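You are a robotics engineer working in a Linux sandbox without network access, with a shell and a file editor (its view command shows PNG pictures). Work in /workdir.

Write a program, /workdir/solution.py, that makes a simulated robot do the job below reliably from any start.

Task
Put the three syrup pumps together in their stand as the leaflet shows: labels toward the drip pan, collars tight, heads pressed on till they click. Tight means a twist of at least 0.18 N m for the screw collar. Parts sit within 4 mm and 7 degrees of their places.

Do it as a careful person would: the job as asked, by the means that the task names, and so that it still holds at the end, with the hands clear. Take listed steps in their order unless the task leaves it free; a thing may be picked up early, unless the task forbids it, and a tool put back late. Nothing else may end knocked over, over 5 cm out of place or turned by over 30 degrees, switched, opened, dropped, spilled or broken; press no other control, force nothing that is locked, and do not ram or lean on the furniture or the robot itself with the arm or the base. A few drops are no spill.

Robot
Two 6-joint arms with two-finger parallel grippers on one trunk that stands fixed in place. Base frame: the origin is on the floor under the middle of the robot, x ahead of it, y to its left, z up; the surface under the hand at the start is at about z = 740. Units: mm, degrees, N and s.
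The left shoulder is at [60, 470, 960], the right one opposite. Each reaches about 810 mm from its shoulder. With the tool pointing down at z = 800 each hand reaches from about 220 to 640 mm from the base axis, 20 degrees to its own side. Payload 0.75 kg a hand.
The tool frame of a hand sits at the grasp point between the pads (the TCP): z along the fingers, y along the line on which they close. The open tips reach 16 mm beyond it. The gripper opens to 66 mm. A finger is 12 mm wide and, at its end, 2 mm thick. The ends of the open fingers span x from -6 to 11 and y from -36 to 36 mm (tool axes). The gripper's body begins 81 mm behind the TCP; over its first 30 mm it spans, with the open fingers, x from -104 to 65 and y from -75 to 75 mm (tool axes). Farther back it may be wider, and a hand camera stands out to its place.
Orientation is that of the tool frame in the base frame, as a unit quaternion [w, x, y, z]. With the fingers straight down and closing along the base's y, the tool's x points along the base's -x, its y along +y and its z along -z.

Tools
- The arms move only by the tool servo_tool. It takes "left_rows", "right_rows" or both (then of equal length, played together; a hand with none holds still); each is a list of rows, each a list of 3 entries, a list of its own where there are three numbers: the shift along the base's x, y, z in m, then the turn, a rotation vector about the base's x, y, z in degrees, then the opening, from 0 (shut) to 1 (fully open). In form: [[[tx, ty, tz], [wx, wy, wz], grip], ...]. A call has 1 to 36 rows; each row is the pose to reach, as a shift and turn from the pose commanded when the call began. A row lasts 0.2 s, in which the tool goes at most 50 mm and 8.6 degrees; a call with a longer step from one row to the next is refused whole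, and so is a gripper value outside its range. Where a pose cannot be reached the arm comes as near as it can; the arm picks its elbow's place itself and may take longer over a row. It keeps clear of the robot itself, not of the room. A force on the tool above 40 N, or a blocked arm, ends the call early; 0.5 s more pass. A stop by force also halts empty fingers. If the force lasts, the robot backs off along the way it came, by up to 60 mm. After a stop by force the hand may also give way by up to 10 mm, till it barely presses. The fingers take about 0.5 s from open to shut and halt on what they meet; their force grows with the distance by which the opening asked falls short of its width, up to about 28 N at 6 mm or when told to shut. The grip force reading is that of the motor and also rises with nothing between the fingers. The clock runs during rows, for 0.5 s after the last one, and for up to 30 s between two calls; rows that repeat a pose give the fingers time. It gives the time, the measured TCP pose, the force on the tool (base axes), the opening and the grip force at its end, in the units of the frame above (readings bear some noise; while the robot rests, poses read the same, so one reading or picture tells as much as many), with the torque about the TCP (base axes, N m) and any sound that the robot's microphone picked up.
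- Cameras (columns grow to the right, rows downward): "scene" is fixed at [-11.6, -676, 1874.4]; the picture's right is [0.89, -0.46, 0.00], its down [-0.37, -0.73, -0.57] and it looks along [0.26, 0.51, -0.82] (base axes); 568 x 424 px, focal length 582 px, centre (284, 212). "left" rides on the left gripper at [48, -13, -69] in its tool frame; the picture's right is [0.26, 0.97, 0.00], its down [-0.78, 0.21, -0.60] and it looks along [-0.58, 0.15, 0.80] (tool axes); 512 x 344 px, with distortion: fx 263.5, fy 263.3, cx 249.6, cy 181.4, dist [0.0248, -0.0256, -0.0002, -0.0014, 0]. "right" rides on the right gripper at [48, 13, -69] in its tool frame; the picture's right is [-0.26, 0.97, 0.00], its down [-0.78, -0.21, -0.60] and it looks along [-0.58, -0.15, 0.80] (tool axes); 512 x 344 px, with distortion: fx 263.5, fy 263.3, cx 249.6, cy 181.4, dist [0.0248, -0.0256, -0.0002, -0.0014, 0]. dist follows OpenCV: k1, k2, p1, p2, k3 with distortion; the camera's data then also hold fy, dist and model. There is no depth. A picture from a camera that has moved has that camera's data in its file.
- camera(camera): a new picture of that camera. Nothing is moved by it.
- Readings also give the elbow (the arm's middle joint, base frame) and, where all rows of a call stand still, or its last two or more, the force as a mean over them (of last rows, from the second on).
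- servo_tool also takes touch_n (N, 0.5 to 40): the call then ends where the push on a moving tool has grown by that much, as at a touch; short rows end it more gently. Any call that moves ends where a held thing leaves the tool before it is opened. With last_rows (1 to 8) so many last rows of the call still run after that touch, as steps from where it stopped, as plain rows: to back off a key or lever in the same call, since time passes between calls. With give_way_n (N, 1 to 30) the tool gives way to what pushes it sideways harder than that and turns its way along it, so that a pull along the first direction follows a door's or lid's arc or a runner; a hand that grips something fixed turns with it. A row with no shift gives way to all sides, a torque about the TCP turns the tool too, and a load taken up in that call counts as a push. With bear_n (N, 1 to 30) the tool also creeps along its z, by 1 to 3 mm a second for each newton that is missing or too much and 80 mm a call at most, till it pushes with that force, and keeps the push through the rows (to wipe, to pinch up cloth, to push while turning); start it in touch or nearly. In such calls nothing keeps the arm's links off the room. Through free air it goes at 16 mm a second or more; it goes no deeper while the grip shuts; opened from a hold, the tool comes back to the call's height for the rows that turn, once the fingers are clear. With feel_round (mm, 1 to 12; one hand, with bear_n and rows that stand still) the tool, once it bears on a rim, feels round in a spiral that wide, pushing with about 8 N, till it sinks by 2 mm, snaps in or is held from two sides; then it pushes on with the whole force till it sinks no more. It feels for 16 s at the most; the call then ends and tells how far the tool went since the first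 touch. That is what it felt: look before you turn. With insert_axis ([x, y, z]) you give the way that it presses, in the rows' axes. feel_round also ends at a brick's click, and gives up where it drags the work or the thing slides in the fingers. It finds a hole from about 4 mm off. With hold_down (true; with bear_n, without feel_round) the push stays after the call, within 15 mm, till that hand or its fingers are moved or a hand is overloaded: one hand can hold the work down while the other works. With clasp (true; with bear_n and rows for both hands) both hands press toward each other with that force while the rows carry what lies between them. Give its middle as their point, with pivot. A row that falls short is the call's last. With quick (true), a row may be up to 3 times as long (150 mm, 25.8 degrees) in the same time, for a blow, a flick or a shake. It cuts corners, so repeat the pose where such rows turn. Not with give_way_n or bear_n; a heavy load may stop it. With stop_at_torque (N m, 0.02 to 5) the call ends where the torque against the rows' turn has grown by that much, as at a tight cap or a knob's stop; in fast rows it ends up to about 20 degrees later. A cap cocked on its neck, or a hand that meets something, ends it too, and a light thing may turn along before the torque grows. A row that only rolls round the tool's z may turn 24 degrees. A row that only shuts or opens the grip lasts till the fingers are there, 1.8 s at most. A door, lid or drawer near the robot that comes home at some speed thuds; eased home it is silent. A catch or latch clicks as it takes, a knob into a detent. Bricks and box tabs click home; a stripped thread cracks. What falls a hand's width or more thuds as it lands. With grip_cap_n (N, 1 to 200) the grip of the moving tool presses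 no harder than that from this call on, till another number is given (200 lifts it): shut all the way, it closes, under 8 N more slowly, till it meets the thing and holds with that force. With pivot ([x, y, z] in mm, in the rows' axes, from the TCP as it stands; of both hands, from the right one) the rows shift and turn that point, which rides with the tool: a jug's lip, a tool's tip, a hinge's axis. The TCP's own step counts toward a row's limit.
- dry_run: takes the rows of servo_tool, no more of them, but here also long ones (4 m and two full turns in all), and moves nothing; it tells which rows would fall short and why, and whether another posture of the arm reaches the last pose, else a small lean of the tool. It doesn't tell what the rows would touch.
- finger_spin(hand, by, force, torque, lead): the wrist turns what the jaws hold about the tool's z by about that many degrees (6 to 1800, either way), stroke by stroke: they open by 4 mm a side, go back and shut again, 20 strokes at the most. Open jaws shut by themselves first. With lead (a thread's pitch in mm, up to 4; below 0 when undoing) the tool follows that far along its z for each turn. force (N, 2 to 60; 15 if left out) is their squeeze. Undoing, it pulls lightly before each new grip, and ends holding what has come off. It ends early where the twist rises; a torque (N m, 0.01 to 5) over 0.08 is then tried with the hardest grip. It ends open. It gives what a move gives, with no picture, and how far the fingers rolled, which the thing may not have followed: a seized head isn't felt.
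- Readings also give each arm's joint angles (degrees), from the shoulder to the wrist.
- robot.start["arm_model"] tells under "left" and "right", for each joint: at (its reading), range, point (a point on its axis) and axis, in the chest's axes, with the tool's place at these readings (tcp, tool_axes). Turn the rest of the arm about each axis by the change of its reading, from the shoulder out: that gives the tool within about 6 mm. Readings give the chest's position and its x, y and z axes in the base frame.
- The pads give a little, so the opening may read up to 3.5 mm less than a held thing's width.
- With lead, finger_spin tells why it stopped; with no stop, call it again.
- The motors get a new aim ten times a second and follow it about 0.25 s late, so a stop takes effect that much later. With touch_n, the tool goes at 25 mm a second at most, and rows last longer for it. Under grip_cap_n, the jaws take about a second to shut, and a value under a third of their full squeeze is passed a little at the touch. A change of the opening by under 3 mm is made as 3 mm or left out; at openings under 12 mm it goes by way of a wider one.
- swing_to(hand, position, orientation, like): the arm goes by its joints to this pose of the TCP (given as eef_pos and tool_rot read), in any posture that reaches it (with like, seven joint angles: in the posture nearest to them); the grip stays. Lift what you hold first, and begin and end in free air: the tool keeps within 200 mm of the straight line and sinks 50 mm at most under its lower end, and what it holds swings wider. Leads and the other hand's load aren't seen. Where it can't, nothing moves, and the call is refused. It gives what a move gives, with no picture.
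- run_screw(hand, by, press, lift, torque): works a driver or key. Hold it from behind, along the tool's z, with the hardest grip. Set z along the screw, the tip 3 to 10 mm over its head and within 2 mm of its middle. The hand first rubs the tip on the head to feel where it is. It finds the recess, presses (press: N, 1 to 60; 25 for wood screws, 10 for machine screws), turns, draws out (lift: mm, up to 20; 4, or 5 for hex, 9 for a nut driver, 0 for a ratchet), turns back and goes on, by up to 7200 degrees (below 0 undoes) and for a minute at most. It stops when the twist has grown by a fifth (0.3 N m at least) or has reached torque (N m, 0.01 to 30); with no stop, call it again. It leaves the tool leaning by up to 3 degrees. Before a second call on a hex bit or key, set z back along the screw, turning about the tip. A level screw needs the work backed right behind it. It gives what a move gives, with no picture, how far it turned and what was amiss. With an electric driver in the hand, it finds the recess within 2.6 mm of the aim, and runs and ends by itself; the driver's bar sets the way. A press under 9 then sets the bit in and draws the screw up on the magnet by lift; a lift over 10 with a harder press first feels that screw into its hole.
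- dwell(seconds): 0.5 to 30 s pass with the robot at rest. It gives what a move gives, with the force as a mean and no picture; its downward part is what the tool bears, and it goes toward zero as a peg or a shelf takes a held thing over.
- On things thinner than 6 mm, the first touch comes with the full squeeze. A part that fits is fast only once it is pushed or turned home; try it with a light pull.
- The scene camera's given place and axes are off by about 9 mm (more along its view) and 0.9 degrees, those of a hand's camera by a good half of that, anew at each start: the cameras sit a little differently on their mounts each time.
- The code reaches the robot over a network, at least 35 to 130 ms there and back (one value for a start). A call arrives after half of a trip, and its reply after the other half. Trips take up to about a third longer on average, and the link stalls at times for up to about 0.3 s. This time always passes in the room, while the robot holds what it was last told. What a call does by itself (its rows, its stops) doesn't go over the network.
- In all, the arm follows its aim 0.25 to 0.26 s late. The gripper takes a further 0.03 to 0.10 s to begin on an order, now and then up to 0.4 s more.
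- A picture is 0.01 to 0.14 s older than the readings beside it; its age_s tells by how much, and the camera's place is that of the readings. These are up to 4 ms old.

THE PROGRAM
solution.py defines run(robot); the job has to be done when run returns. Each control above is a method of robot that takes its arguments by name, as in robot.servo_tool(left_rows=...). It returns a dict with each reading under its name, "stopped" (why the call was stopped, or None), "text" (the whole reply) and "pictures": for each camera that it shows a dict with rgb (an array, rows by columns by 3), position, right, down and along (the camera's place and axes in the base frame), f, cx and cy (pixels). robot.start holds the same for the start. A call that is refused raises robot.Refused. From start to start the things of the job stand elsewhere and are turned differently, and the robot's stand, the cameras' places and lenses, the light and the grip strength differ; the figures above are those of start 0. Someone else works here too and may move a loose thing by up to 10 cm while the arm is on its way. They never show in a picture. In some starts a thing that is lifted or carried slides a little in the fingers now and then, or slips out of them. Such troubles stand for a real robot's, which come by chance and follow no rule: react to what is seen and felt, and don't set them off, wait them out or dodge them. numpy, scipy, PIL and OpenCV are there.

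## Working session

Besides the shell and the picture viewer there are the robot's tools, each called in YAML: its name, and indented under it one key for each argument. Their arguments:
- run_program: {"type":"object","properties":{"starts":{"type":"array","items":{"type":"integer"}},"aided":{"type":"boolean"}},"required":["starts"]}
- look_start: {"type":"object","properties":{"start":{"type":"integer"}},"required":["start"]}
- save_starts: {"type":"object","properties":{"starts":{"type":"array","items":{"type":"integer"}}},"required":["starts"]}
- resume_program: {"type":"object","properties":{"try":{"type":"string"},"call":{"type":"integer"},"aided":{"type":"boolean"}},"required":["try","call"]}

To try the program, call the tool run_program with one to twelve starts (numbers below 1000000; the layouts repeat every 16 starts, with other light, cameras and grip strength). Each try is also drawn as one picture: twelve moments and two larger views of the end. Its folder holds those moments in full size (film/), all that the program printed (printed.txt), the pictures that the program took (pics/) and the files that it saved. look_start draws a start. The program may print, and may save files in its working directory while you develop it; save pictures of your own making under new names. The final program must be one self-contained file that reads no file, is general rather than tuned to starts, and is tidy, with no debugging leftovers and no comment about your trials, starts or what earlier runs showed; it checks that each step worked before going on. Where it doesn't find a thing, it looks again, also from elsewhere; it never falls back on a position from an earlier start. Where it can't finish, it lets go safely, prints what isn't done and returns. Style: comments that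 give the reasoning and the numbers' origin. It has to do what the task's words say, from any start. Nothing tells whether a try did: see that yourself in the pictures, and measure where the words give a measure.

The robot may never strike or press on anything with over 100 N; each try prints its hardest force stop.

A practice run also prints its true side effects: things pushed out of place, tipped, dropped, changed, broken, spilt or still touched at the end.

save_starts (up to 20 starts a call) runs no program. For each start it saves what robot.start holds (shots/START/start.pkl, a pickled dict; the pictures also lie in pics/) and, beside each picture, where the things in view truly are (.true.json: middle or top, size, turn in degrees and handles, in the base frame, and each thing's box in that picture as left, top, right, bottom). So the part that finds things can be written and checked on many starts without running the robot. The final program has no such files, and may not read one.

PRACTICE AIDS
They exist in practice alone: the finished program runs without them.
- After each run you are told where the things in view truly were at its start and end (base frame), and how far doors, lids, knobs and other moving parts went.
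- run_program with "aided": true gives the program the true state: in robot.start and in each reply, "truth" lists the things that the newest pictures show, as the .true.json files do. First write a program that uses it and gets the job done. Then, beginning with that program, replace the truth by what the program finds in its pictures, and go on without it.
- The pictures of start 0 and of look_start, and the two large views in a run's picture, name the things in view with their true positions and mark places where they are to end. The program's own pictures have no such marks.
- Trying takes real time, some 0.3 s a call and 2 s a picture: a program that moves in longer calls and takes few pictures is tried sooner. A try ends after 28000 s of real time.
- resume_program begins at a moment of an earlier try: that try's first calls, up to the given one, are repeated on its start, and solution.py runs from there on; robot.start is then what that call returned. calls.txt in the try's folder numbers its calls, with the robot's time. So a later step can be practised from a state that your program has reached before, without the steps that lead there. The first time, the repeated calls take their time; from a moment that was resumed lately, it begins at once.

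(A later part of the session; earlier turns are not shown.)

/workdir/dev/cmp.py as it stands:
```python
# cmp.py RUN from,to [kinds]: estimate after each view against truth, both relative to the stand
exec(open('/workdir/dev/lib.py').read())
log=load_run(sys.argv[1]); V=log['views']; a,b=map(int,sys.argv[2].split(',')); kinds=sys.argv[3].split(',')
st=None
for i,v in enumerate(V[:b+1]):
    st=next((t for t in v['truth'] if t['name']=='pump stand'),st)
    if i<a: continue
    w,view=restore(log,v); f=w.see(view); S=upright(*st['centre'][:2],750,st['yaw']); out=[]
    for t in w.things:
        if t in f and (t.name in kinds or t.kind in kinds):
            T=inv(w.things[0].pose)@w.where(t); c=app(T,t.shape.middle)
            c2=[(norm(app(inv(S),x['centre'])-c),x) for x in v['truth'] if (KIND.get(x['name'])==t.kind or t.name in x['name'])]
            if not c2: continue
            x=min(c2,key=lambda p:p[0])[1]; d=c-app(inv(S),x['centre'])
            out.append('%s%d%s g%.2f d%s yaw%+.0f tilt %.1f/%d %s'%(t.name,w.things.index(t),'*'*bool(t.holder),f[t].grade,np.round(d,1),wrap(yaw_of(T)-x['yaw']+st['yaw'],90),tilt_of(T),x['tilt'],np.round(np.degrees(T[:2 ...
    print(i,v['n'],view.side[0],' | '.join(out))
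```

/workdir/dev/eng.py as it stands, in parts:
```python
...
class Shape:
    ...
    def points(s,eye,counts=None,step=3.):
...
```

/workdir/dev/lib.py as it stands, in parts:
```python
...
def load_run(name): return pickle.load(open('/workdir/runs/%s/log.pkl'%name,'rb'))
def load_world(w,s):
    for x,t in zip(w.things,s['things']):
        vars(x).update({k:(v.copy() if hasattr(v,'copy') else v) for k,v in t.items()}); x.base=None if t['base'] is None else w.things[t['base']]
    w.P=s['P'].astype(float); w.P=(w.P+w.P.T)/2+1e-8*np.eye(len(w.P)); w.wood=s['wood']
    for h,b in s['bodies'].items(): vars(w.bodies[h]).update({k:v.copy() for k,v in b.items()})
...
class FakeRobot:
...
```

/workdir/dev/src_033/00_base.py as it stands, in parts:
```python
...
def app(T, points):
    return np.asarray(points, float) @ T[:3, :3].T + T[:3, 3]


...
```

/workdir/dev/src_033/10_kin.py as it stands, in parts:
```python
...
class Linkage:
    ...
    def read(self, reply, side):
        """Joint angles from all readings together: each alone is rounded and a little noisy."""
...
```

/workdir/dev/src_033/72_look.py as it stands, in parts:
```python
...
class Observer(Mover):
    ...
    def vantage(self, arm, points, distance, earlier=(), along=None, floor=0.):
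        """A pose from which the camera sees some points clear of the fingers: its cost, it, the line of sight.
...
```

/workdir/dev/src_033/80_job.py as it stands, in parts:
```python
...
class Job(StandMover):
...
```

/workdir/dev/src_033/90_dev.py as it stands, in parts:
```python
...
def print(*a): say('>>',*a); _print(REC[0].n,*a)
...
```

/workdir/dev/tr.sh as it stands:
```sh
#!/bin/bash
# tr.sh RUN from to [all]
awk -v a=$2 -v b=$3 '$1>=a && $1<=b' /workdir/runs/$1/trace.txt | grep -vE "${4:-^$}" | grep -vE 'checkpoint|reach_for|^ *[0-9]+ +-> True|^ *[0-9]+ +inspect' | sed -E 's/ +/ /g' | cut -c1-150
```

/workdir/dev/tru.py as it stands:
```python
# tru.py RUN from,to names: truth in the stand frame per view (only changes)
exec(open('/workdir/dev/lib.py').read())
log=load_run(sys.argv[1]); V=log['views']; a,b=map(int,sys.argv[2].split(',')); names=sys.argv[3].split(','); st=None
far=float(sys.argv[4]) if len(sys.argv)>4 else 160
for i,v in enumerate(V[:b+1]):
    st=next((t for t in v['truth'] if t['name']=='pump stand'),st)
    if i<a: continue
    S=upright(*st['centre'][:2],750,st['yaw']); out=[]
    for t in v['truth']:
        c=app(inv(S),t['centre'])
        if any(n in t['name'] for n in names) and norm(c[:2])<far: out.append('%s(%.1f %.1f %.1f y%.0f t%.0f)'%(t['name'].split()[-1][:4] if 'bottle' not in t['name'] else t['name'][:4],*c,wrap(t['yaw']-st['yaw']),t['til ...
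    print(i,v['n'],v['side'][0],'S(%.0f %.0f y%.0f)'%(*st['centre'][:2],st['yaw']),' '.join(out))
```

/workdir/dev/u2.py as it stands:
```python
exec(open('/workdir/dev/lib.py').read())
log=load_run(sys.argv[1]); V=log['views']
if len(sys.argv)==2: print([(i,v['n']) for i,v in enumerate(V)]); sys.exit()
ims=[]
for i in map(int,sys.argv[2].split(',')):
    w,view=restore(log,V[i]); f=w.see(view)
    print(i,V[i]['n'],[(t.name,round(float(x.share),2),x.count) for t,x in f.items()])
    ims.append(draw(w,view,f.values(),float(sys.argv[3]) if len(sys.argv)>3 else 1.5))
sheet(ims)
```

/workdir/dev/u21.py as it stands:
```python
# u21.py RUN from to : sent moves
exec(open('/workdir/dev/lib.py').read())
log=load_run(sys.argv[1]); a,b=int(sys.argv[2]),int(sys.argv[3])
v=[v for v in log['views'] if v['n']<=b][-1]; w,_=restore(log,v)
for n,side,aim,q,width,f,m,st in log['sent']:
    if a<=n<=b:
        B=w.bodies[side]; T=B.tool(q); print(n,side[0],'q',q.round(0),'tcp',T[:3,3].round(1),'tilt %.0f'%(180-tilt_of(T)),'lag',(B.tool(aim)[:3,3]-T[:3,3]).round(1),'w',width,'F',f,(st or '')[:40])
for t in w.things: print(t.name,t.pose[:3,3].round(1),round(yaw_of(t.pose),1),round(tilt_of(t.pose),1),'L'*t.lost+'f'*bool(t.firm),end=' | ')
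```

```bash
cd /workdir/dev; ./tr.sh 033_start66 715 880 ' see |height|measure' | head -90
```

```text
 715 !! ['heard: snap'] None
 715 let_go left pump14 <0 0 98 y-2 t0>
 723 tie head10 [0.43 0.9 0.72 3. ] 
 723 STEP mustard head t=1611
 723 fit head pump11 [<0 0 98 y0 t0>]
 723 plan head16 -> [inf left 0 0]
 723 >> trying again: the head seems out of reach
 723 withdraw
 731 plan head13 -> [5.11 right 313 0]
 731 take right head13 313
 744 insert right pump11 <0 0 98 y0 t0>
 754 press right pump11 <0 0 98 y0 t0>
 756 !! ['heard: snap'] None
 756 let_go right pump11 <0 0 98 y0 t0>
 763 tie head13 [0.95 0.02 0.32 1.37] 
 763 STEP honey head t=1686
 763 fit head pump8 [<0 0 98 y0 t0>]
 763 plan head16 -> [inf left 0 0]
 763 >> trying again: the head seems out of reach
 763 withdraw
 771 plan head16 -> [inf left 0 0]
 771 unblock head16 [<369 -41 870 y89 t0>] 30.40
 771 slide rack2 [ -0.21 -40. 0. ]
 771 take right rack2 16
 781 let_go right
 788 -> [ -0.21 -40. 0. ]
 788 plan head16 -> [inf left 0 0]
 788 unblock head16 [<369 -41 870 y89 t0>] 30.40
 788 slide rack2 [20.3 5.41 0. ]
 788 take right rack2 16
 797 let_go right
 804 -> [20.3 5.41 0. ]
 804 plan head16 -> [inf left 0 0]
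 804 unblock head16 [<369 -41 870 y89 t0>] 30.40
 804 >> trying again: the rack is in the way of the head
 804 withdraw
 814 recognise head16 [<<run_path>.View object at 0x7fd4bb40f610> <<run_path>.View object at 0x7fd4bb40fc50> <<run_path>.View object at 0x7fd4b8540eb0
 814 find head 0.98<635 -31 749 y-86 t1> 0.78<636 -32 769 y-44 t177> 0.74<636 -31 749 y175 t9> 0.71<633 -34 748 y4 t5> 0.63<631 -18 764 y-98 t89>
 814 plan head16 -> [18.12 right 722 <498 -200 749 y-149 t0>]
 814 take right head16 722
 830 put_down right <498 -200 749 y-149 t0>
 834 let_go right
 842 plan head16 -> [0.88 right 240 0]
 842 take right head16 240
 852 insert right pump8 <0 0 98 y0 t0>
 860 press right pump8 <0 0 98 y0 t0>
 862 !! ['heard: snap'] None
 862 let_go right pump8 <0 0 98 y0 t0>
 869 tie head16 [0.54 0.65 0.42 1.9 ] 
 869 review
 878 STEP honey bottle t=1954
 878 fit honey stand0 [<-78 30 8 y0 t0>]
 878 STEP mustard bottle t=1954
 878 fit mustard stand0 [<0 30 8 y0 t0>]
 878 STEP molasses bottle t=1954
 878 fit molasses stand0 [<78 30 8 y0 t0>]
 878 STEP pan t=1954
 878 fit pan stand0 [<0 -36 8 y0 t0> <0 -36 8 y180 t0>]
 878 tie pan3 [0.7 0.16 0.1 0.14] 
 878 STEP grate t=1954
 878 fit grate pan3 [<0 0 4 y0 t0> <0 0 4 y180 t0>]
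 878 tie grate4 [1.52 0.12 1.07 0.5 ] 
 878 STEP molasses pump t=1954
 878 fit pump molasses7 [12]
 878 STEP mustard pump t=1954
 878 fit pump mustard6 [12]
 878 STEP honey pump t=1954
 878 fit pump honey5 [12]
 878 STEP molasses collar t=1954
 878 STEP mustard collar t=1954
 878 STEP honey collar t=1954
 878 STEP molasses head t=1954
 878 fit head pump14 [<0 0 98 y-2 t0>]
 878 tie head10 [0.26 0.24 1.22 2.97] 
 878 STEP mustard head t=1954
 878 fit head pump11 [<0 0 98 y0 t0>]
 878 tie head13 [0.32 0.27 0.51 0.76] 
 878 STEP honey head t=1954
 878 fit head pump8 [<0 0 98 y0 t0>]
 878 tie head16 [0.15 0.53 0.42 0.58] 
 880 >> done
```

```bash
cd /workdir/dev; ./tr.sh 033_start57 650 742 ' see |height' | head -60; echo; ./tr.sh 033_start63 360 450 | head -70
```

```text
 659 insert right pump11 <0 0 98 y0 t0>
 668 press right pump11 <0 0 98 y0 t0>
 669 !! ['heard: snap'] None
 669 let_go right pump11 <0 0 98 y0 t0>
 676 measure head13 [0.83 0.87 0.88 0. ] True [-0.6 0.8 -0.2 0.2 3.9 1.1] 
 676 tie head13 [0.98 0.23 3.9 1.09] 
 676 STEP honey head t=1386
 676 fit head pump8 [<0 0 98 y0 t0>]
 676 plan head16 -> [inf left 0 0]
 676 >> trying again: the head seems out of reach
 676 withdraw
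 684 measure stand0 [0.82 0.82 1.03] True [ 0.3 0. -0.3 0. -0.1 -0.1] firm
 688 measure head16 [0.86 0.84 0.91 0.48 0. ] True [-0.1 0.8 -1.5 -3.4 -1. 1.1] 
 688 plan head16 -> [inf left 0 0]
 688 unblock head16 [<377 -56 869 y104 t0>] 30.40
 688 >> trying again: the head is out of reach
 688 withdraw
 695 measure head16 [0.73 0.74 0.91 0.58 0.55 0. ] True [ 0.2 0.3 -19.3 71. -164.1 -0.7] firm
 695 plan head16 -> [0.75 right 288 0]
 695 take right head16 288
 707 insert right pump8 <0 0 98 y0 t0>
 723 press right pump8 <0 0 98 y0 t0>
 724 !! ['heard: snap'] None
 724 let_go right pump8 <0 0 98 y0 t0>
 731 measure head16 [0.86 0.88 0.88 0. ] True [-1.1 1.3 -1.1 -0.4 0.7 -0.1] firm
 731 tie head16 [1.72 1.12 0.55 0.15] 
 731 review
 740 STEP honey bottle t=1522
 740 fit honey stand0 [<-78 30 8 y0 t0>]
 740 STEP mustard bottle t=1522
 740 fit mustard stand0 [<0 30 8 y0 t0>]
 740 STEP molasses bottle t=1522
 740 fit molasses stand0 [<78 30 8 y0 t0>]
 740 STEP pan t=1522
 740 fit pan stand0 [<0 -36 8 y0 t0> <0 -36 8 y180 t0>]
 740 tie pan3 [0.47 0.12 0.17 0.03] 
 740 STEP grate t=1522
 740 fit grate pan3 [<0 0 4 y0 t0> <0 0 4 y180 t0>]
 740 tie grate4 [0.78 0.4 0.69 0.44] 
 740 STEP molasses pump t=1522
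 740 fit pump molasses7 [12]
 740 STEP mustard pump t=1522
 740 fit pump mustard6 [12]
 740 STEP honey pump t=1522
 740 fit pump honey5 [12]
 740 STEP molasses collar t=1522
 740 STEP mustard collar t=1522
 740 STEP honey collar t=1522
 740 STEP molasses head t=1522
 740 fit head pump14 [<0 0 98 y0 t0>]
 740 tie head10 [0.34 0.23 0.14 0.8 ] 
 740 STEP mustard head t=1522
 740 fit head pump11 [<0 0 98 y0 t0>]
 740 tie head13 [0.31 0.4 2.01 0.78] 
 740 STEP honey head t=1522
 740 fit head pump8 [<0 0 98 y1 t0>]
 740 tie head16 [0.74 0.25 0.89 1.79] 
 742 >> done

 364 height collar12 -> 21.20
 366 see 97 r pump14:0.43? mola7:0.59? coll12*:1.02
 370 height collar12 -> 20.93
 372 see 98 r pump14:1.22 mola7:0.46? coll12*:0.99
 376 height collar12 -> 14.23
 378 see 99 r pump14:0.66? mola7:0.86 coll12*:0.74
 384 height collar12 -> 11.77
 386 see 100 r pump14:1.23 mola7:0.43? coll12*:0.65?
 386 >> trying again: the collar has shifted in the fingers
 386 withdraw
 390 see 101 r coll12*:0.57?
 392 see 102 r coll12*:0.56?
 392 measure stand0 [0.68 0.68 0.66] False [0. 0. 0. 0. 0. 0.] firm
 394 see 103 r coll12*:0.92
 394 measure stand0 [0.73 0.72 0.74] False [0. 0. 0. 0. 0. 0.] firm
 394 recognise stand0 [<<run_path>.View object at 0x7fbaed2a5c70> <<run_path>.View object at 0x7fbaed2a44b0> <<run_path>.View object at 0x7fbaed2a4190
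 394 find stand 0.61<287 29 748 y-173 t0> 0.58<402 44 755 y-173 t1> 0.55<352 38 752 y-173 t3> 0.46<359 -23 754 y6 t3> 0.42<280 29 741 y-171 t1>
 394 -> False
 394 -> False
 394 >> the stand has been moved
 394 seek stand0
 409 discover [stand0] [6] [[ 63.35 -253.28] [641.8 325.18]] [740.00 750.00]
 409 find stand 0.88<352 38 749 y7 t0> 0.73<345 98 749 y-173 t0> 0.60<427 47 748 y6 t2> 0.55<374 42 748 y-172 t6> 0.54<282 30 751 y-173 t7>
 413 see 110 r coll12*:0.46?
 415 see 111 r coll12*:0.50?
 415 measure stand0 [0.72 0.73 0.73 0.63] False [0. 0. 0. 0. 0. 0.] 
 418 see 112 r coll12*:0.47?
 418 measure stand0 [0.72 0.72 0.72 0.68] False [0. 0. 0. 0. 0. 0.] 
 418 recognise stand0 [<<run_path>.View object at 0x7fbaefd531b0> <<run_path>.View object at 0x7fbaefd51810> <<run_path>.View object at 0x7fbaefd53e30
 418 find stand 0.52<360 -27 754 y7 t4> 0.50<297 32 750 y8 t2> 0.49<287 31 752 y-173 t4> 0.46<366 41 759 y-172 t5> 0.44<280 30 729 y-173 t1>
 418 -> False
 418 -> False
 420 see 113 r coll12*:0.59?
 422 see 114 r coll12*:0.50?
 422 measure stand0 [0.58 0.6 0.61 0.74] False [0. 0. 0. 0. 0. 0.] 
 425 see 115 r coll12*:0.46?
 425 measure stand0 [0.66 0.65 0.63 0.64] False [0. 0. 0. 0. 0. 0.] 
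 425 recognise stand0 [<<run_path>.View object at 0x7fbaefd53e30> <<run_path>.View object at 0x7fbaefd531b0> <<run_path>.View object at 0x7fbaed2a6e90
 425 find stand 0.80<351 37 750 y6 t0> 0.69<429 47 753 y6 t1> 0.65<278 28 749 y7 t3> 0.64<343 100 747 y-172 t3> 0.58<343 100 749 y-172 t1>
 425 -> False
 425 -> False
 441 discover [stand0] [6] [[ 3.35 -313.28] [701.8 385.18]] [740.00 750.00 760.00 773.00]
 441 find stand 0.94<352 38 749 y6 t0> 0.93<352 38 749 y6 t0> 0.77<345 98 749 y-173 t0> 0.67<428 47 748 y7 t2> 0.50<352 39 744 y-173 t8>
 441 put_aside right
 441 put_down right <330 -289 767 y180 t90>
 444 see 122 r head13:0.75 coll9:0.82 coll12*:0.43?
 446 let_go right
```

```bash
cd /workdir/dev; ./tr.sh 033_start63 335 366; python tru.py 033_start63 93,101 'collar,pump,molasses' 130 | cut -c1-260; python cmp.py 033_start63 94,100 collar,pump,molasses | cut -c1-330; python u2.py 033_start63 95,96,97,100 1.5
```

```text
 335 height pump8 -> -0.57
 335 let_go right honey5 <0 0 14 y119 t0>
 340 see 90 r grat4:0.65? hone5:0.82
 342 see 91 r pan3:1.13 pump11:1.14 hone5:0.82 must6:1.03 mola7:0.86
 342 measure pump8 [0.86 0.83 0.81 0. ] True [ 0.4 0.2 0.1 0. -0.1 -1.8] firm
 342 tie pump8 [0.49 0.06 0.07 0. ] 
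 342 STEP molasses collar t=813
 342 fit collar molasses7 [12] 2
 342 plan collar12 -> [4.53 right 507 3]
 342 take right collar12 507
 345 see 92 r rack2:1.07 head13:0.99 coll12:0.91 coll15:0.96
 347 see 93 r rack2:1.09 head13:1.02 coll12:0.76 coll15:0.97
 353 see 94 r rack2:0.92 head10:0.89 head13:1.02 coll12*:1.05 coll15:1.16
 353 insert right molasses7 <0 0 83 y90 t0>
 355 see 95 r pump14:1.06 mola7:0.98 coll12*:1.07
 357 see 96 r pump14:1.22 mola7:1.01 coll12*:1.08
 364 height collar12 -> 21.20
 366 see 97 r pump14:0.43? mola7:0.59? coll12*:1.02
93 347 r S(348 37 y7) stan(0.0 -0.0 17.0 y0 t0) pump(77.2 29.8 76.0 y-59 t0) pump(-0.3 30.3 76.0 y-34 t0) mola(78.2 29.7 53.0 y1 t0) pump(-77.8 30.7 76.0 y-36 t0)
94 353 r S(348 37 y7) stan(0.0 -0.0 17.0 y0 t0) pump(77.2 29.8 76.0 y-59 t0) pump(-0.3 30.3 76.0 y-34 t0) mola(78.2 29.7 53.0 y1 t0) pump(-77.8 30.7 76.0 y-36 t0)
95 355 r S(348 37 y7) stan(0.0 -0.0 17.0 y0 t0) pump(77.2 29.8 76.0 y-59 t0) pump(-0.3 30.3 76.0 y-34 t0) mola(78.2 29.7 53.0 y1 t0) pump(-77.8 30.7 76.0 y-36 t0) coll(74.4 31.2 156.0 y-39 t2)
96 357 r S(348 37 y7) stan(0.0 -0.0 17.0 y0 t0) pump(77.2 29.8 76.0 y-59 t0) pump(-0.3 30.3 76.0 y-34 t0) mola(78.2 29.7 53.0 y1 t0) pump(-77.8 30.7 76.0 y-36 t0) coll(80.2 29.4 115.0 y-39 t1)
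97 366 r S(348 37 y7) stan(0.0 -0.0 17.0 y0 t0) pump(78.1 28.7 77.0 y-59 t2) pump(-0.3 30.3 76.0 y-34 t0) mola(78.1 28.7 54.0 y0 t2) pump(-77.8 30.7 76.0 y-36 t0) coll(80.6 32.4 123.0 y-32 t12)
98 372 r S(348 37 y7) stan(0.0 -0.0 17.0 y0 t0) pump(79.2 29.6 77.0 y-57 t2) pump(-0.3 30.3 76.0 y-34 t0) mola(78.2 29.7 53.0 y0 t1) pump(-77.8 30.7 76.0 y-36 t0) coll(81.5 32.3 123.0 y-30 t16)
99 378 r S(348 37 y7) stan(0.0 -0.0 17.0 y0 t0) pump(78.8 26.6 77.0 y-57 t3) pump(0.7 30.1 76.0 y-34 t0) mola(79.1 28.6 54.0 y0 t3) pump(-77.8 30.7 76.0 y-36 t0) coll(81.8 26.2 121.0 y-34 t38)
100 386 r S(348 37 y7) stan(0.0 -0.0 17.0 y0 t0) pump(79.1 28.6 77.0 y-55 t3) pump(0.7 30.1 76.0 y-34 t0) mola(78.2 29.7 53.0 y0 t1) pump(-76.8 30.6 76.0 y-36 t0) coll(79.9 27.5 121.0 y-32 t36)
101 390 r S(348 37 y7) stan(0.0 -0.0 17.0 y0 t0) pump(78.1 28.7 76.0 y-55 t0) pump(0.7 30.1 76.0 y-34 t0) mola(78.2 29.7 53.0 y0 t0) pump(-76.8 30.6 76.0 y-36 t0) coll(-24.6 -20.1 162.0 y37 t100)
94 353 r collar12* g1.05 d[-0.2 -0.2 -0. ] yaw+40 tilt 0.6/0 [-0.2  0.5] | collar15 g1.16 d[-0.5  0.3 -0.6] yaw+10 tilt 0.1/0 [-0.1 -0.1]
95 355 r molasses7 g0.98 d[-0.2  0.5 -0.1] yaw-0 tilt 0.3/0 [0.3 0.2] | collar12* g1.07 d[ 1.2 -0.   0.3] yaw+40 tilt 0.7/2 [0.7 0.1] | pump14 g1.06 d[-0.1  0.6 -0.6] yaw-30 tilt 0.1/0 [0.1 0.1]
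96 357 r molasses7 g1.03 d[-0.2  0.5 -0.2] yaw-0 tilt 0.3/0 [0.3 0.2] | collar12* g1.08 d[-0.4 -0.3 -0.2] yaw+40 tilt 0.8/1 [0.  0.8] | pump14 g1.22 d[-0.   0.6 -0.6] yaw-30 tilt 0.1/0 [0.1 0.1]
97 366 r molasses7 g0.59 d[-0.   1.5 -1.2] yaw+1 tilt 0.3/2 [0.3 0.2] | collar12* g0.48 d[ 0.1  0.3 -2.3] yaw+33 tilt 0.7/12 [-0.4 -0.6] | pump14 g0.43 d[-0.9  1.7 -1.6] yaw-30 tilt 0.1/2 [0.1 0.1]
98 372 r molasses7 g0.46 d[-0.2  0.5 -0.2] yaw+1 tilt 0.4/1 [0.3 0.2] | collar12* g0.53 d[-1.4  0.9 -2.1] yaw+31 tilt 0.7/16 [-0.2 -0.7] | pump14 g1.22 d[-2.   0.8 -1.7] yaw-32 tilt 0.1/2 [0.1 0.1]
99 378 r molasses7 g0.86 d[-1.   1.7 -1.2] yaw+1 tilt 0.4/3 [0.3 0.1] | collar12* g0.73 d[-1.   2.4 -8.9] yaw+34 tilt 0.6/38 [0.5 0.3] | pump14 g0.66 d[-1.6  3.8 -1.7] yaw-32 tilt 0.1/3 [0.1 0.1]
100 386 r molasses7 g0.43 d[-0.2  0.5 -0.2] yaw+1 tilt 0.4/1 [0.3 0.1] | collar12* g0.65 d[-0.6  3.1 -8.6] yaw+33 tilt 0.7/36 [0.3 0.6] | pump14 g1.23 d[-1.9  1.8 -1.7] yaw-34 tilt 0.1/3 [0.1 0.1]
95 355 [('pump', 0.69, 83), ('molasses', 0.83, 35), ('collar', 0.86, 107), ('board', 0.94, 22)]
96 357 [('pump', 0.8, 35), ('molasses', 0.88, 63), ('collar', 0.86, 100), ('board', 0.98, 16)]
97 366 [('pump', 0.28, 26), ('molasses', 0.5, 53), ('collar', 0.39, 106), ('board', 0.94, 17)]
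100 386 [('pump', 0.8, 43), ('molasses', 0.37, 45), ('collar', 0.52, 89), ('board', 0.5, 47)]
```

View /workdir/dev/v.png

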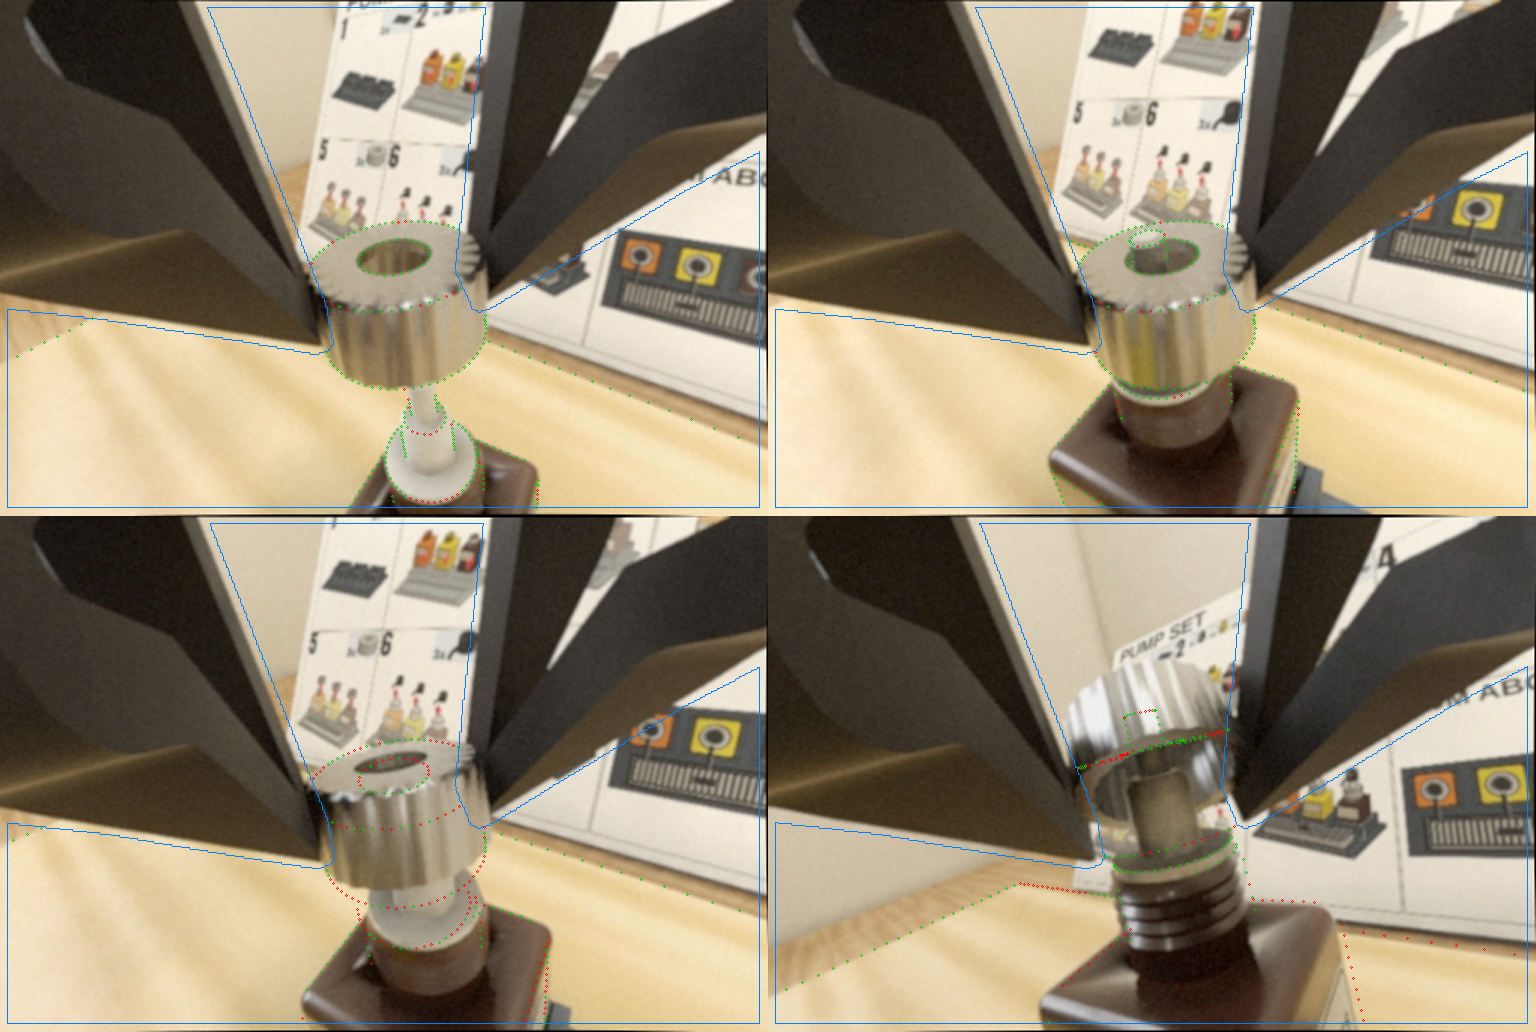

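```bash
cd /workdir/dev; python u21.py 033_start63 354 371 | cut -c1-150 | head -20; cat w1.py | head -30; python w1.py 033 | tail -30 | cut -c1-200
```

```text
354 r q [56. 49. 44.  1. 61.  5.] tcp [422.3  75.6 915.7] tilt 26 lag [ 3.7  1.8 11.1] w 35.1 F [-4.7, -5.9, -0.2] 
356 r q [56. 51. 48.  0. 55.  5.] tcp [427.3  74.5 874.4] tilt 26 lag [ 3.9  1.4 11.1] w 35.1 F [-3.6, -5.4, 0.9] 
358 r q [56. 51. 49.  0. 54.  5.] tcp [425.9  75.  872. ] tilt 27 lag [4.3 1.6 9. ] w 35.1 F [0.1, 0.1, 1.4] 
359 r q [56. 51. 50.  1. 54.  5.] tcp [426.9  73.8 867.5] tilt 27 lag [ 3.2  3.  12.4] w 35.1 F [-3.0, -4.4, 0.7] 
360 r q [56. 51. 50.  0. 54.  5.] tcp [424.7  75.2 869.3] tilt 27 lag [ 4.8  2.5 11.8] w 35.1 F [-0.3, -0.4, 0.8] 
361 r q [56. 51. 49.  0. 54.  5.] tcp [425.6  74.3 870.2] tilt 27 lag [ 4.7  3.9 12.2] w 35.1 F [-5.7, -8.9, -0.4] 
362 r q [56. 51. 48.  0. 54.  5.] tcp [427.   83.6 883.4] tilt 29 lag [ 3.3 -4.8 -1.1] w 35.1 F [1.9, 4.1, 8.2] 
363 r q [56. 50. 49.  0. 54.  5.] tcp [423.   80.4 881.9] tilt 28 lag [ 6.3 -6.2 -7.4] w 34.8 F [-4.9, -6.5, 8.6] 
364 r q [56. 50. 49.  0. 52.  5.] tcp [429.1  82.8 880. ] tilt 30 lag [  3.1 -11.8 -26.8] w 34.5 F [-2.8, -1.1, 17.6] 
365 r q [56. 50. 48.  0. 54.  5.] tcp [427.6  77.9 880.3] tilt 28 lag [ 5.7 -5.4 -4.9] w 34.5 F [-2.3, -2.1, 8.6] 
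367 r q [56. 43. 68. -3. 29.  8.] tcp [427.2  80.4 880.2] tilt 41 lag [  3.4 -11.  -19.2] w 34.3 F [-1.7, -1.4, 13.2] 
368 r q [56. 43. 68. -2. 29.  8.] tcp [427.7  80.2 879.4] tilt 41 lag [  3.1 -11.8 -20.3] w 34.2 F [-2.3, -0.7, 15.7] 
369 r q [56. 43. 68. -2. 29.  8.] tcp [427.2  78.9 879.4] tilt 41 lag [  3.6 -11.  -20.7] w 34.2 F [-1.0, 1.5, 13.4] 
370 r q [56. 43. 68. -3. 27.  8.] tcp [430.6  81.  877. ] tilt 42 lag [ -0.1 -11.7 -30. ] w 34.2 F [-5.1, -5.6, 18.8] 
371 r q [56. 43. 68. -2. 29.  8.] tcp [427.4  75.8 877.2] tilt 40 lag [-0.3 -1.5  5.8] w 34.2 F [4.3, 7.3, 4.0] 
stand [352.1  36.5 750.2] 6.9 0.1 f | board [420.9  79.5 749.6] 0.0 0.0  | rack [ 511.4 -185.7  750.4] 90.1 0.1 f | pan [356.1   1.  758.4] -173.4 0.3
# per insert: kind, lean, number of pecks, outcome
import re,glob,collections,sys
res=collections.defaultdict(list)
for f in sorted(glob.glob('/workdir/runs/%s*/trace.txt'%sys.argv[1])):
    cur=None
    for l in open(f):
        m=re.search(r'take (\w+) ([a-z]+)\d+ (\d+)',l)
        if m: kind,grip=m.group(2),int(m.group(3))
        if re.search(r' insert ',l): cur=[]
        m=re.search(r'height \w+ -> (\S+)',l)
        if m and cur is not None: cur.append(float(m.group(1)))
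        if cur is not None and ('let_go' in l or 'trying again' in l or ' press ' in l):
            k='bottle' if kind in('honey','mustard','molasses') else kind
            lim={'bottle':3,'grate':2,'pump':3,'collar':1,'head':1,'pan':0}[k]
            res[k].append('%d%s'%(len(cur)-lim,'F' if 'trying' in l else '')); cur=None
for k,v in res.items(): print(k,len(v),collections.Counter(v).most_common())
bottle 38 [('0', 30), ('2', 2), ('3', 1), ('6', 1), ('1', 1), ('-3F', 1), ('7', 1), ('7F', 1)]
pan 13 [('0', 13)]
grate 16 [('0', 13), ('8F', 2), ('5', 1)]
pump 35 [('0', 34), ('-3F', 1)]
collar 37 [('0', 24), ('1', 10), ('2', 1), ('4', 1), ('3F', 1)]
head 36 [('0', 28), ('1', 6), ('-1F', 1), ('4', 1)]
```

```bash
cd /workdir/dev; python u2.py 033_start63 101,102,103,110 1.5; cat > t1.py <<'EOF'
exec(open('/workdir/dev/lib.py').read())
log=load_run('033_start63'); V=log['views']; H=Job(FakeRobot(log['start'])); load_world(H.world,V[101]['world']); H.arms[1].held=H.world.things[12]; H.arms[0].parked=True
t=H.stand; points = app(t.pose, t.shape.skin[::len(t.shape.skin) // 30 + 1]); points=points[points[:, 2] >= np.median(points[:, 2]) - 1]
for a in H.arms: c,p,s=H.vantage(a,points,150+t.shape.reach/2,floor=915); print(a.side,c,None if p is None else p[:3,3],s)
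EOF
python t1.py
```

```text
101 390 [('stand', 0.87, 139), ('pan', 1.0, 168), ('grate', 0.73, 143), ('pump', 0.65, 90), ('pump', 0.31, 109), ('honey', 0.42, 45), ('mustard', 0.7, 33), ('molasses', 0.54, 81), ('collar', 0.43, 106), ('board', 0.55, 67)]
102 392 [('stand', 0.74, 118), ('pan', 0.86, 99), ('grate', 0.58, 81), ('pump', 0.48, 89), ('pump', 0.35, 34), ('honey', 0.58, 58), ('mustard', 0.75, 58), ('molasses', 0.71, 73), ('collar', 0.46, 78), ('board', 0.93, 21)]
103 394 [('stand', 0.73, 133), ('rack', 0.36, 69), ('pan', 0.67, 141), ('grate', 0.63, 95), ('pump', 0.56, 102), ('honey', 0.56, 17), ('mustard', 0.92, 70), ('molasses', 0.66, 78), ('head', 0.69, 39), ('collar', 0.64, 77), ('board', 0.94, 36)]
110 413 [('stand', 0.82, 76), ('pan', 0.55, 146), ('grate', 0.64, 125), ('pump', 0.33, 70), ('pump', 0.33, 108), ('honey', 0.39, 26), ('mustard', 0.49, 50), ('molasses', 0.55, 97), ('collar', 0.36, 132), ('board', 0.84, 72)]
left inf None None
right 7.231053740313242 [329.95  12.   916.53] [ 0.09  0.39 -0.92]
```

View /workdir/dev/v.png

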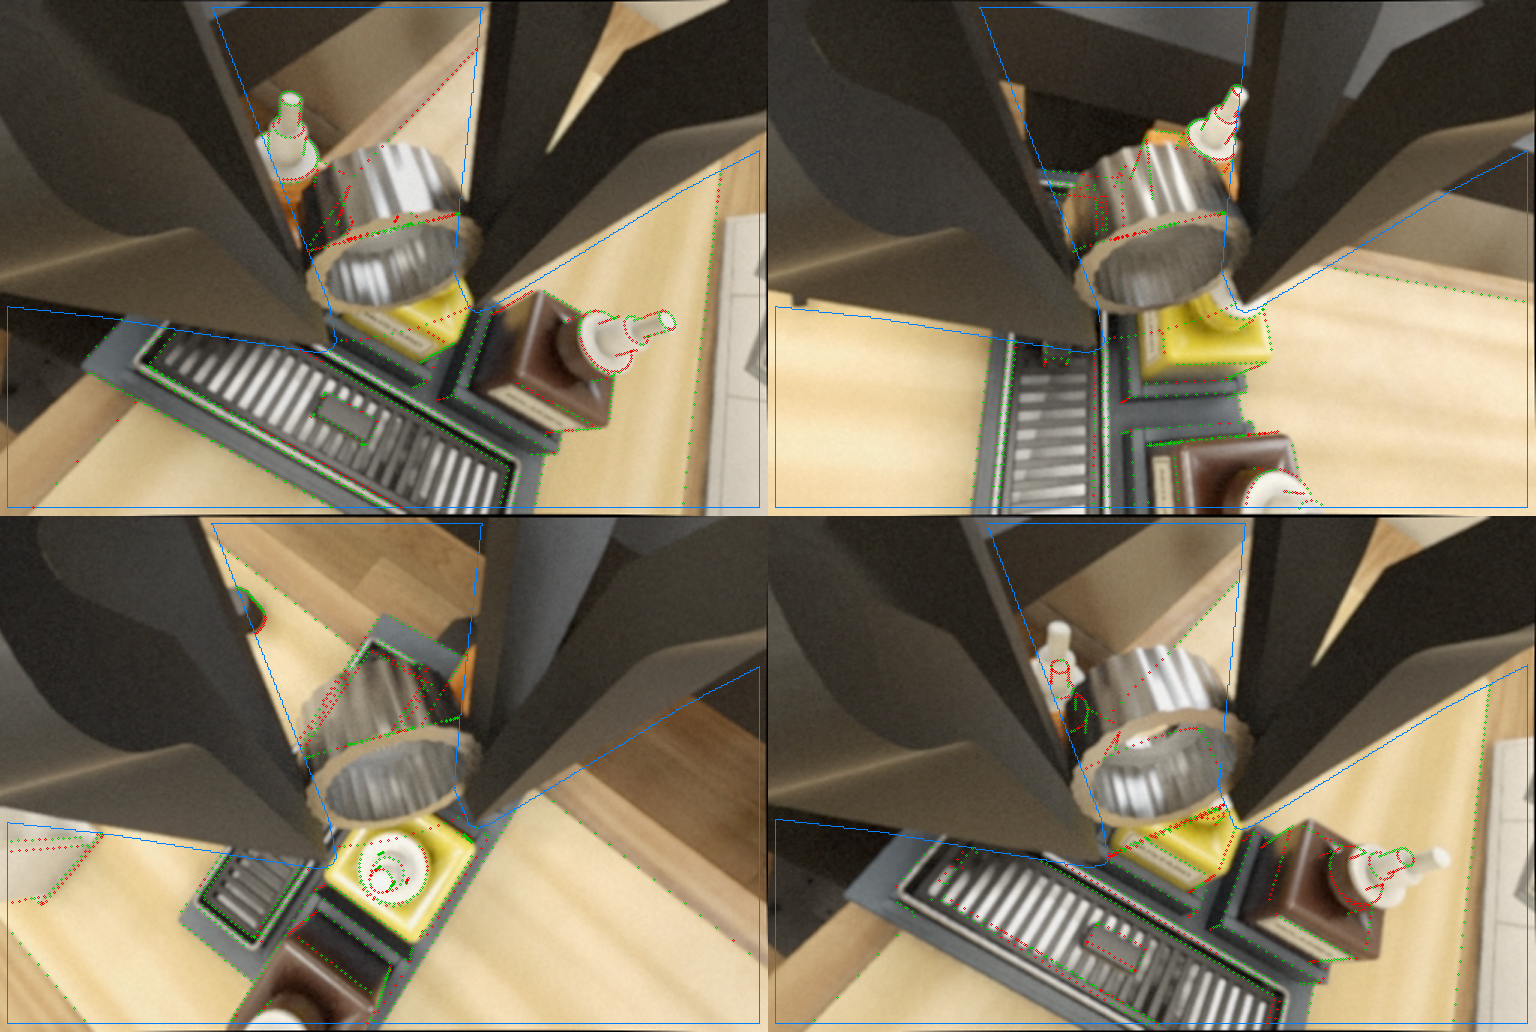

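```bash
cd /workdir/dev; grep -n "head16\|find head" ../runs/033_start57/trace.txt | grep -v " see " | head -12 | cut -c1-220; grep "head16" ../runs/033_start57/trace.txt | grep " see " | sed -E 's/.*see ([0-9]+) (.).*(head16[^ ]*).*/\1\2 \3/' | tr '\n' ' '; grep -n "see 13[0-9]" ../runs/033_start57/trace.txt | cut -c1-100;  python u2.py 033_start57 135,136,137,138 1.5
```

```text
10:  50  find head 0.93<393 -196 749 y-113 t0> 0.92<338 -23 749 y-114 t0> 0.91<338 -23 749 y-114 t0> 0.90<369 -376 764 y172 t174> 0.90<369 -375 765 y162 t174>
12:  50  find head 0.91<338 -23 749 y-114 t0> 0.91<338 -23 749 y-114 t0> 0.90<369 -376 764 y173 t174> 0.90<369 -375 765 y166 t174> 0.89<369 -374 745 y23 t3>
14:  50  find head 0.90<369 -376 764 y172 t173> 0.90<369 -375 765 y167 t174> 0.89<369 -374 745 y22 t3> 0.87<368 -374 744 y23 t4> 0.61<379 -366 762 y39 t88>
409: 676  plan head16 -> [inf left 0 0]
417: 684  inspect head16
420: 688   measure head16 [0.86 0.84 0.91 0.48 0.  ] True [-0.1  0.8 -1.5 -3.4 -1.   1.1] 
422: 688  plan head16 -> [inf left 0 0]
423: 688  unblock head16 [<377 -56 869 y104 t0>] 30.40
426: 691  inspect head16
429: 695   measure head16 [0.73 0.74 0.91 0.58 0.55 0.  ] True [   0.2    0.3  -19.3   71.  -164.1   -0.7] firm
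431: 695  plan head16 -> [0.75 right 288 0]
432: 695  take right head16 288
129r head16:0.74 130r head16:0.98 141r head16:0.91 142r head16:0.94 143r head16*:0.96 144r head16*:0.98 145r head16*:0.98 146r head16*:0.98 149r head16:0.94 150r head16:0.81 390: 659    see 130 r head13*:0.99 head16:0.98
392: 662     see 131 r stan0:0.97 pump8:1.07 pump11:1.40 hone5:0.48? must6:0.74 mola7:0.88 head10:1.
393: 664     see 132 r stan0:0.94 pump8:1.12 pump11:1.49 hone5:0.57? must6:0.58? mola7:0.98 head10:1
400: 674     see 133 r pump8:1.13 hone5:0.86 head10:1.01 coll9:1.01 coll12:0.92
401: 676     see 134 r coll12:1.14
413: 682     see 135 r 
414: 684     see 136 r 
418: 686     see 137 r rack2:1.30
419: 688     see 138 r 
427: 693     see 139 r 
135 682 [('stand', 0.81, 195), ('pan', 1.0, 170), ('grate', 0.83, 159), ('pump', 0.7, 41), ('honey', 0.56, 42), ('mustard', 0.95, 91), ('molasses', 0.89, 73), ('head', 0.9, 120), ('head', 0.86, 140), ('collar', 0.83, 73), ('collar', 0.88, 91), ('collar', 0.98, 106)]
136 684 [('stand', 0.82, 189), ('pan', 1.0, 155), ('grate', 0.9, 154), ('pump', 0.67, 35), ('honey', 0.39, 40), ('mustard', 0.95, 90), ('molasses', 0.93, 74), ('head', 0.9, 121), ('head', 0.87, 140), ('collar', 0.86, 69), ('collar', 0.86, 90), ('collar', 0.94, 117)]
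137 686 [('stand', 0.95, 50), ('rack', 0.97, 32), ('head', 0.97, 140), ('board', 0.95, 50)]
138 688 [('rack', 0.89, 115), ('head', 0.78, 140), ('board', 0.88, 42)]
```

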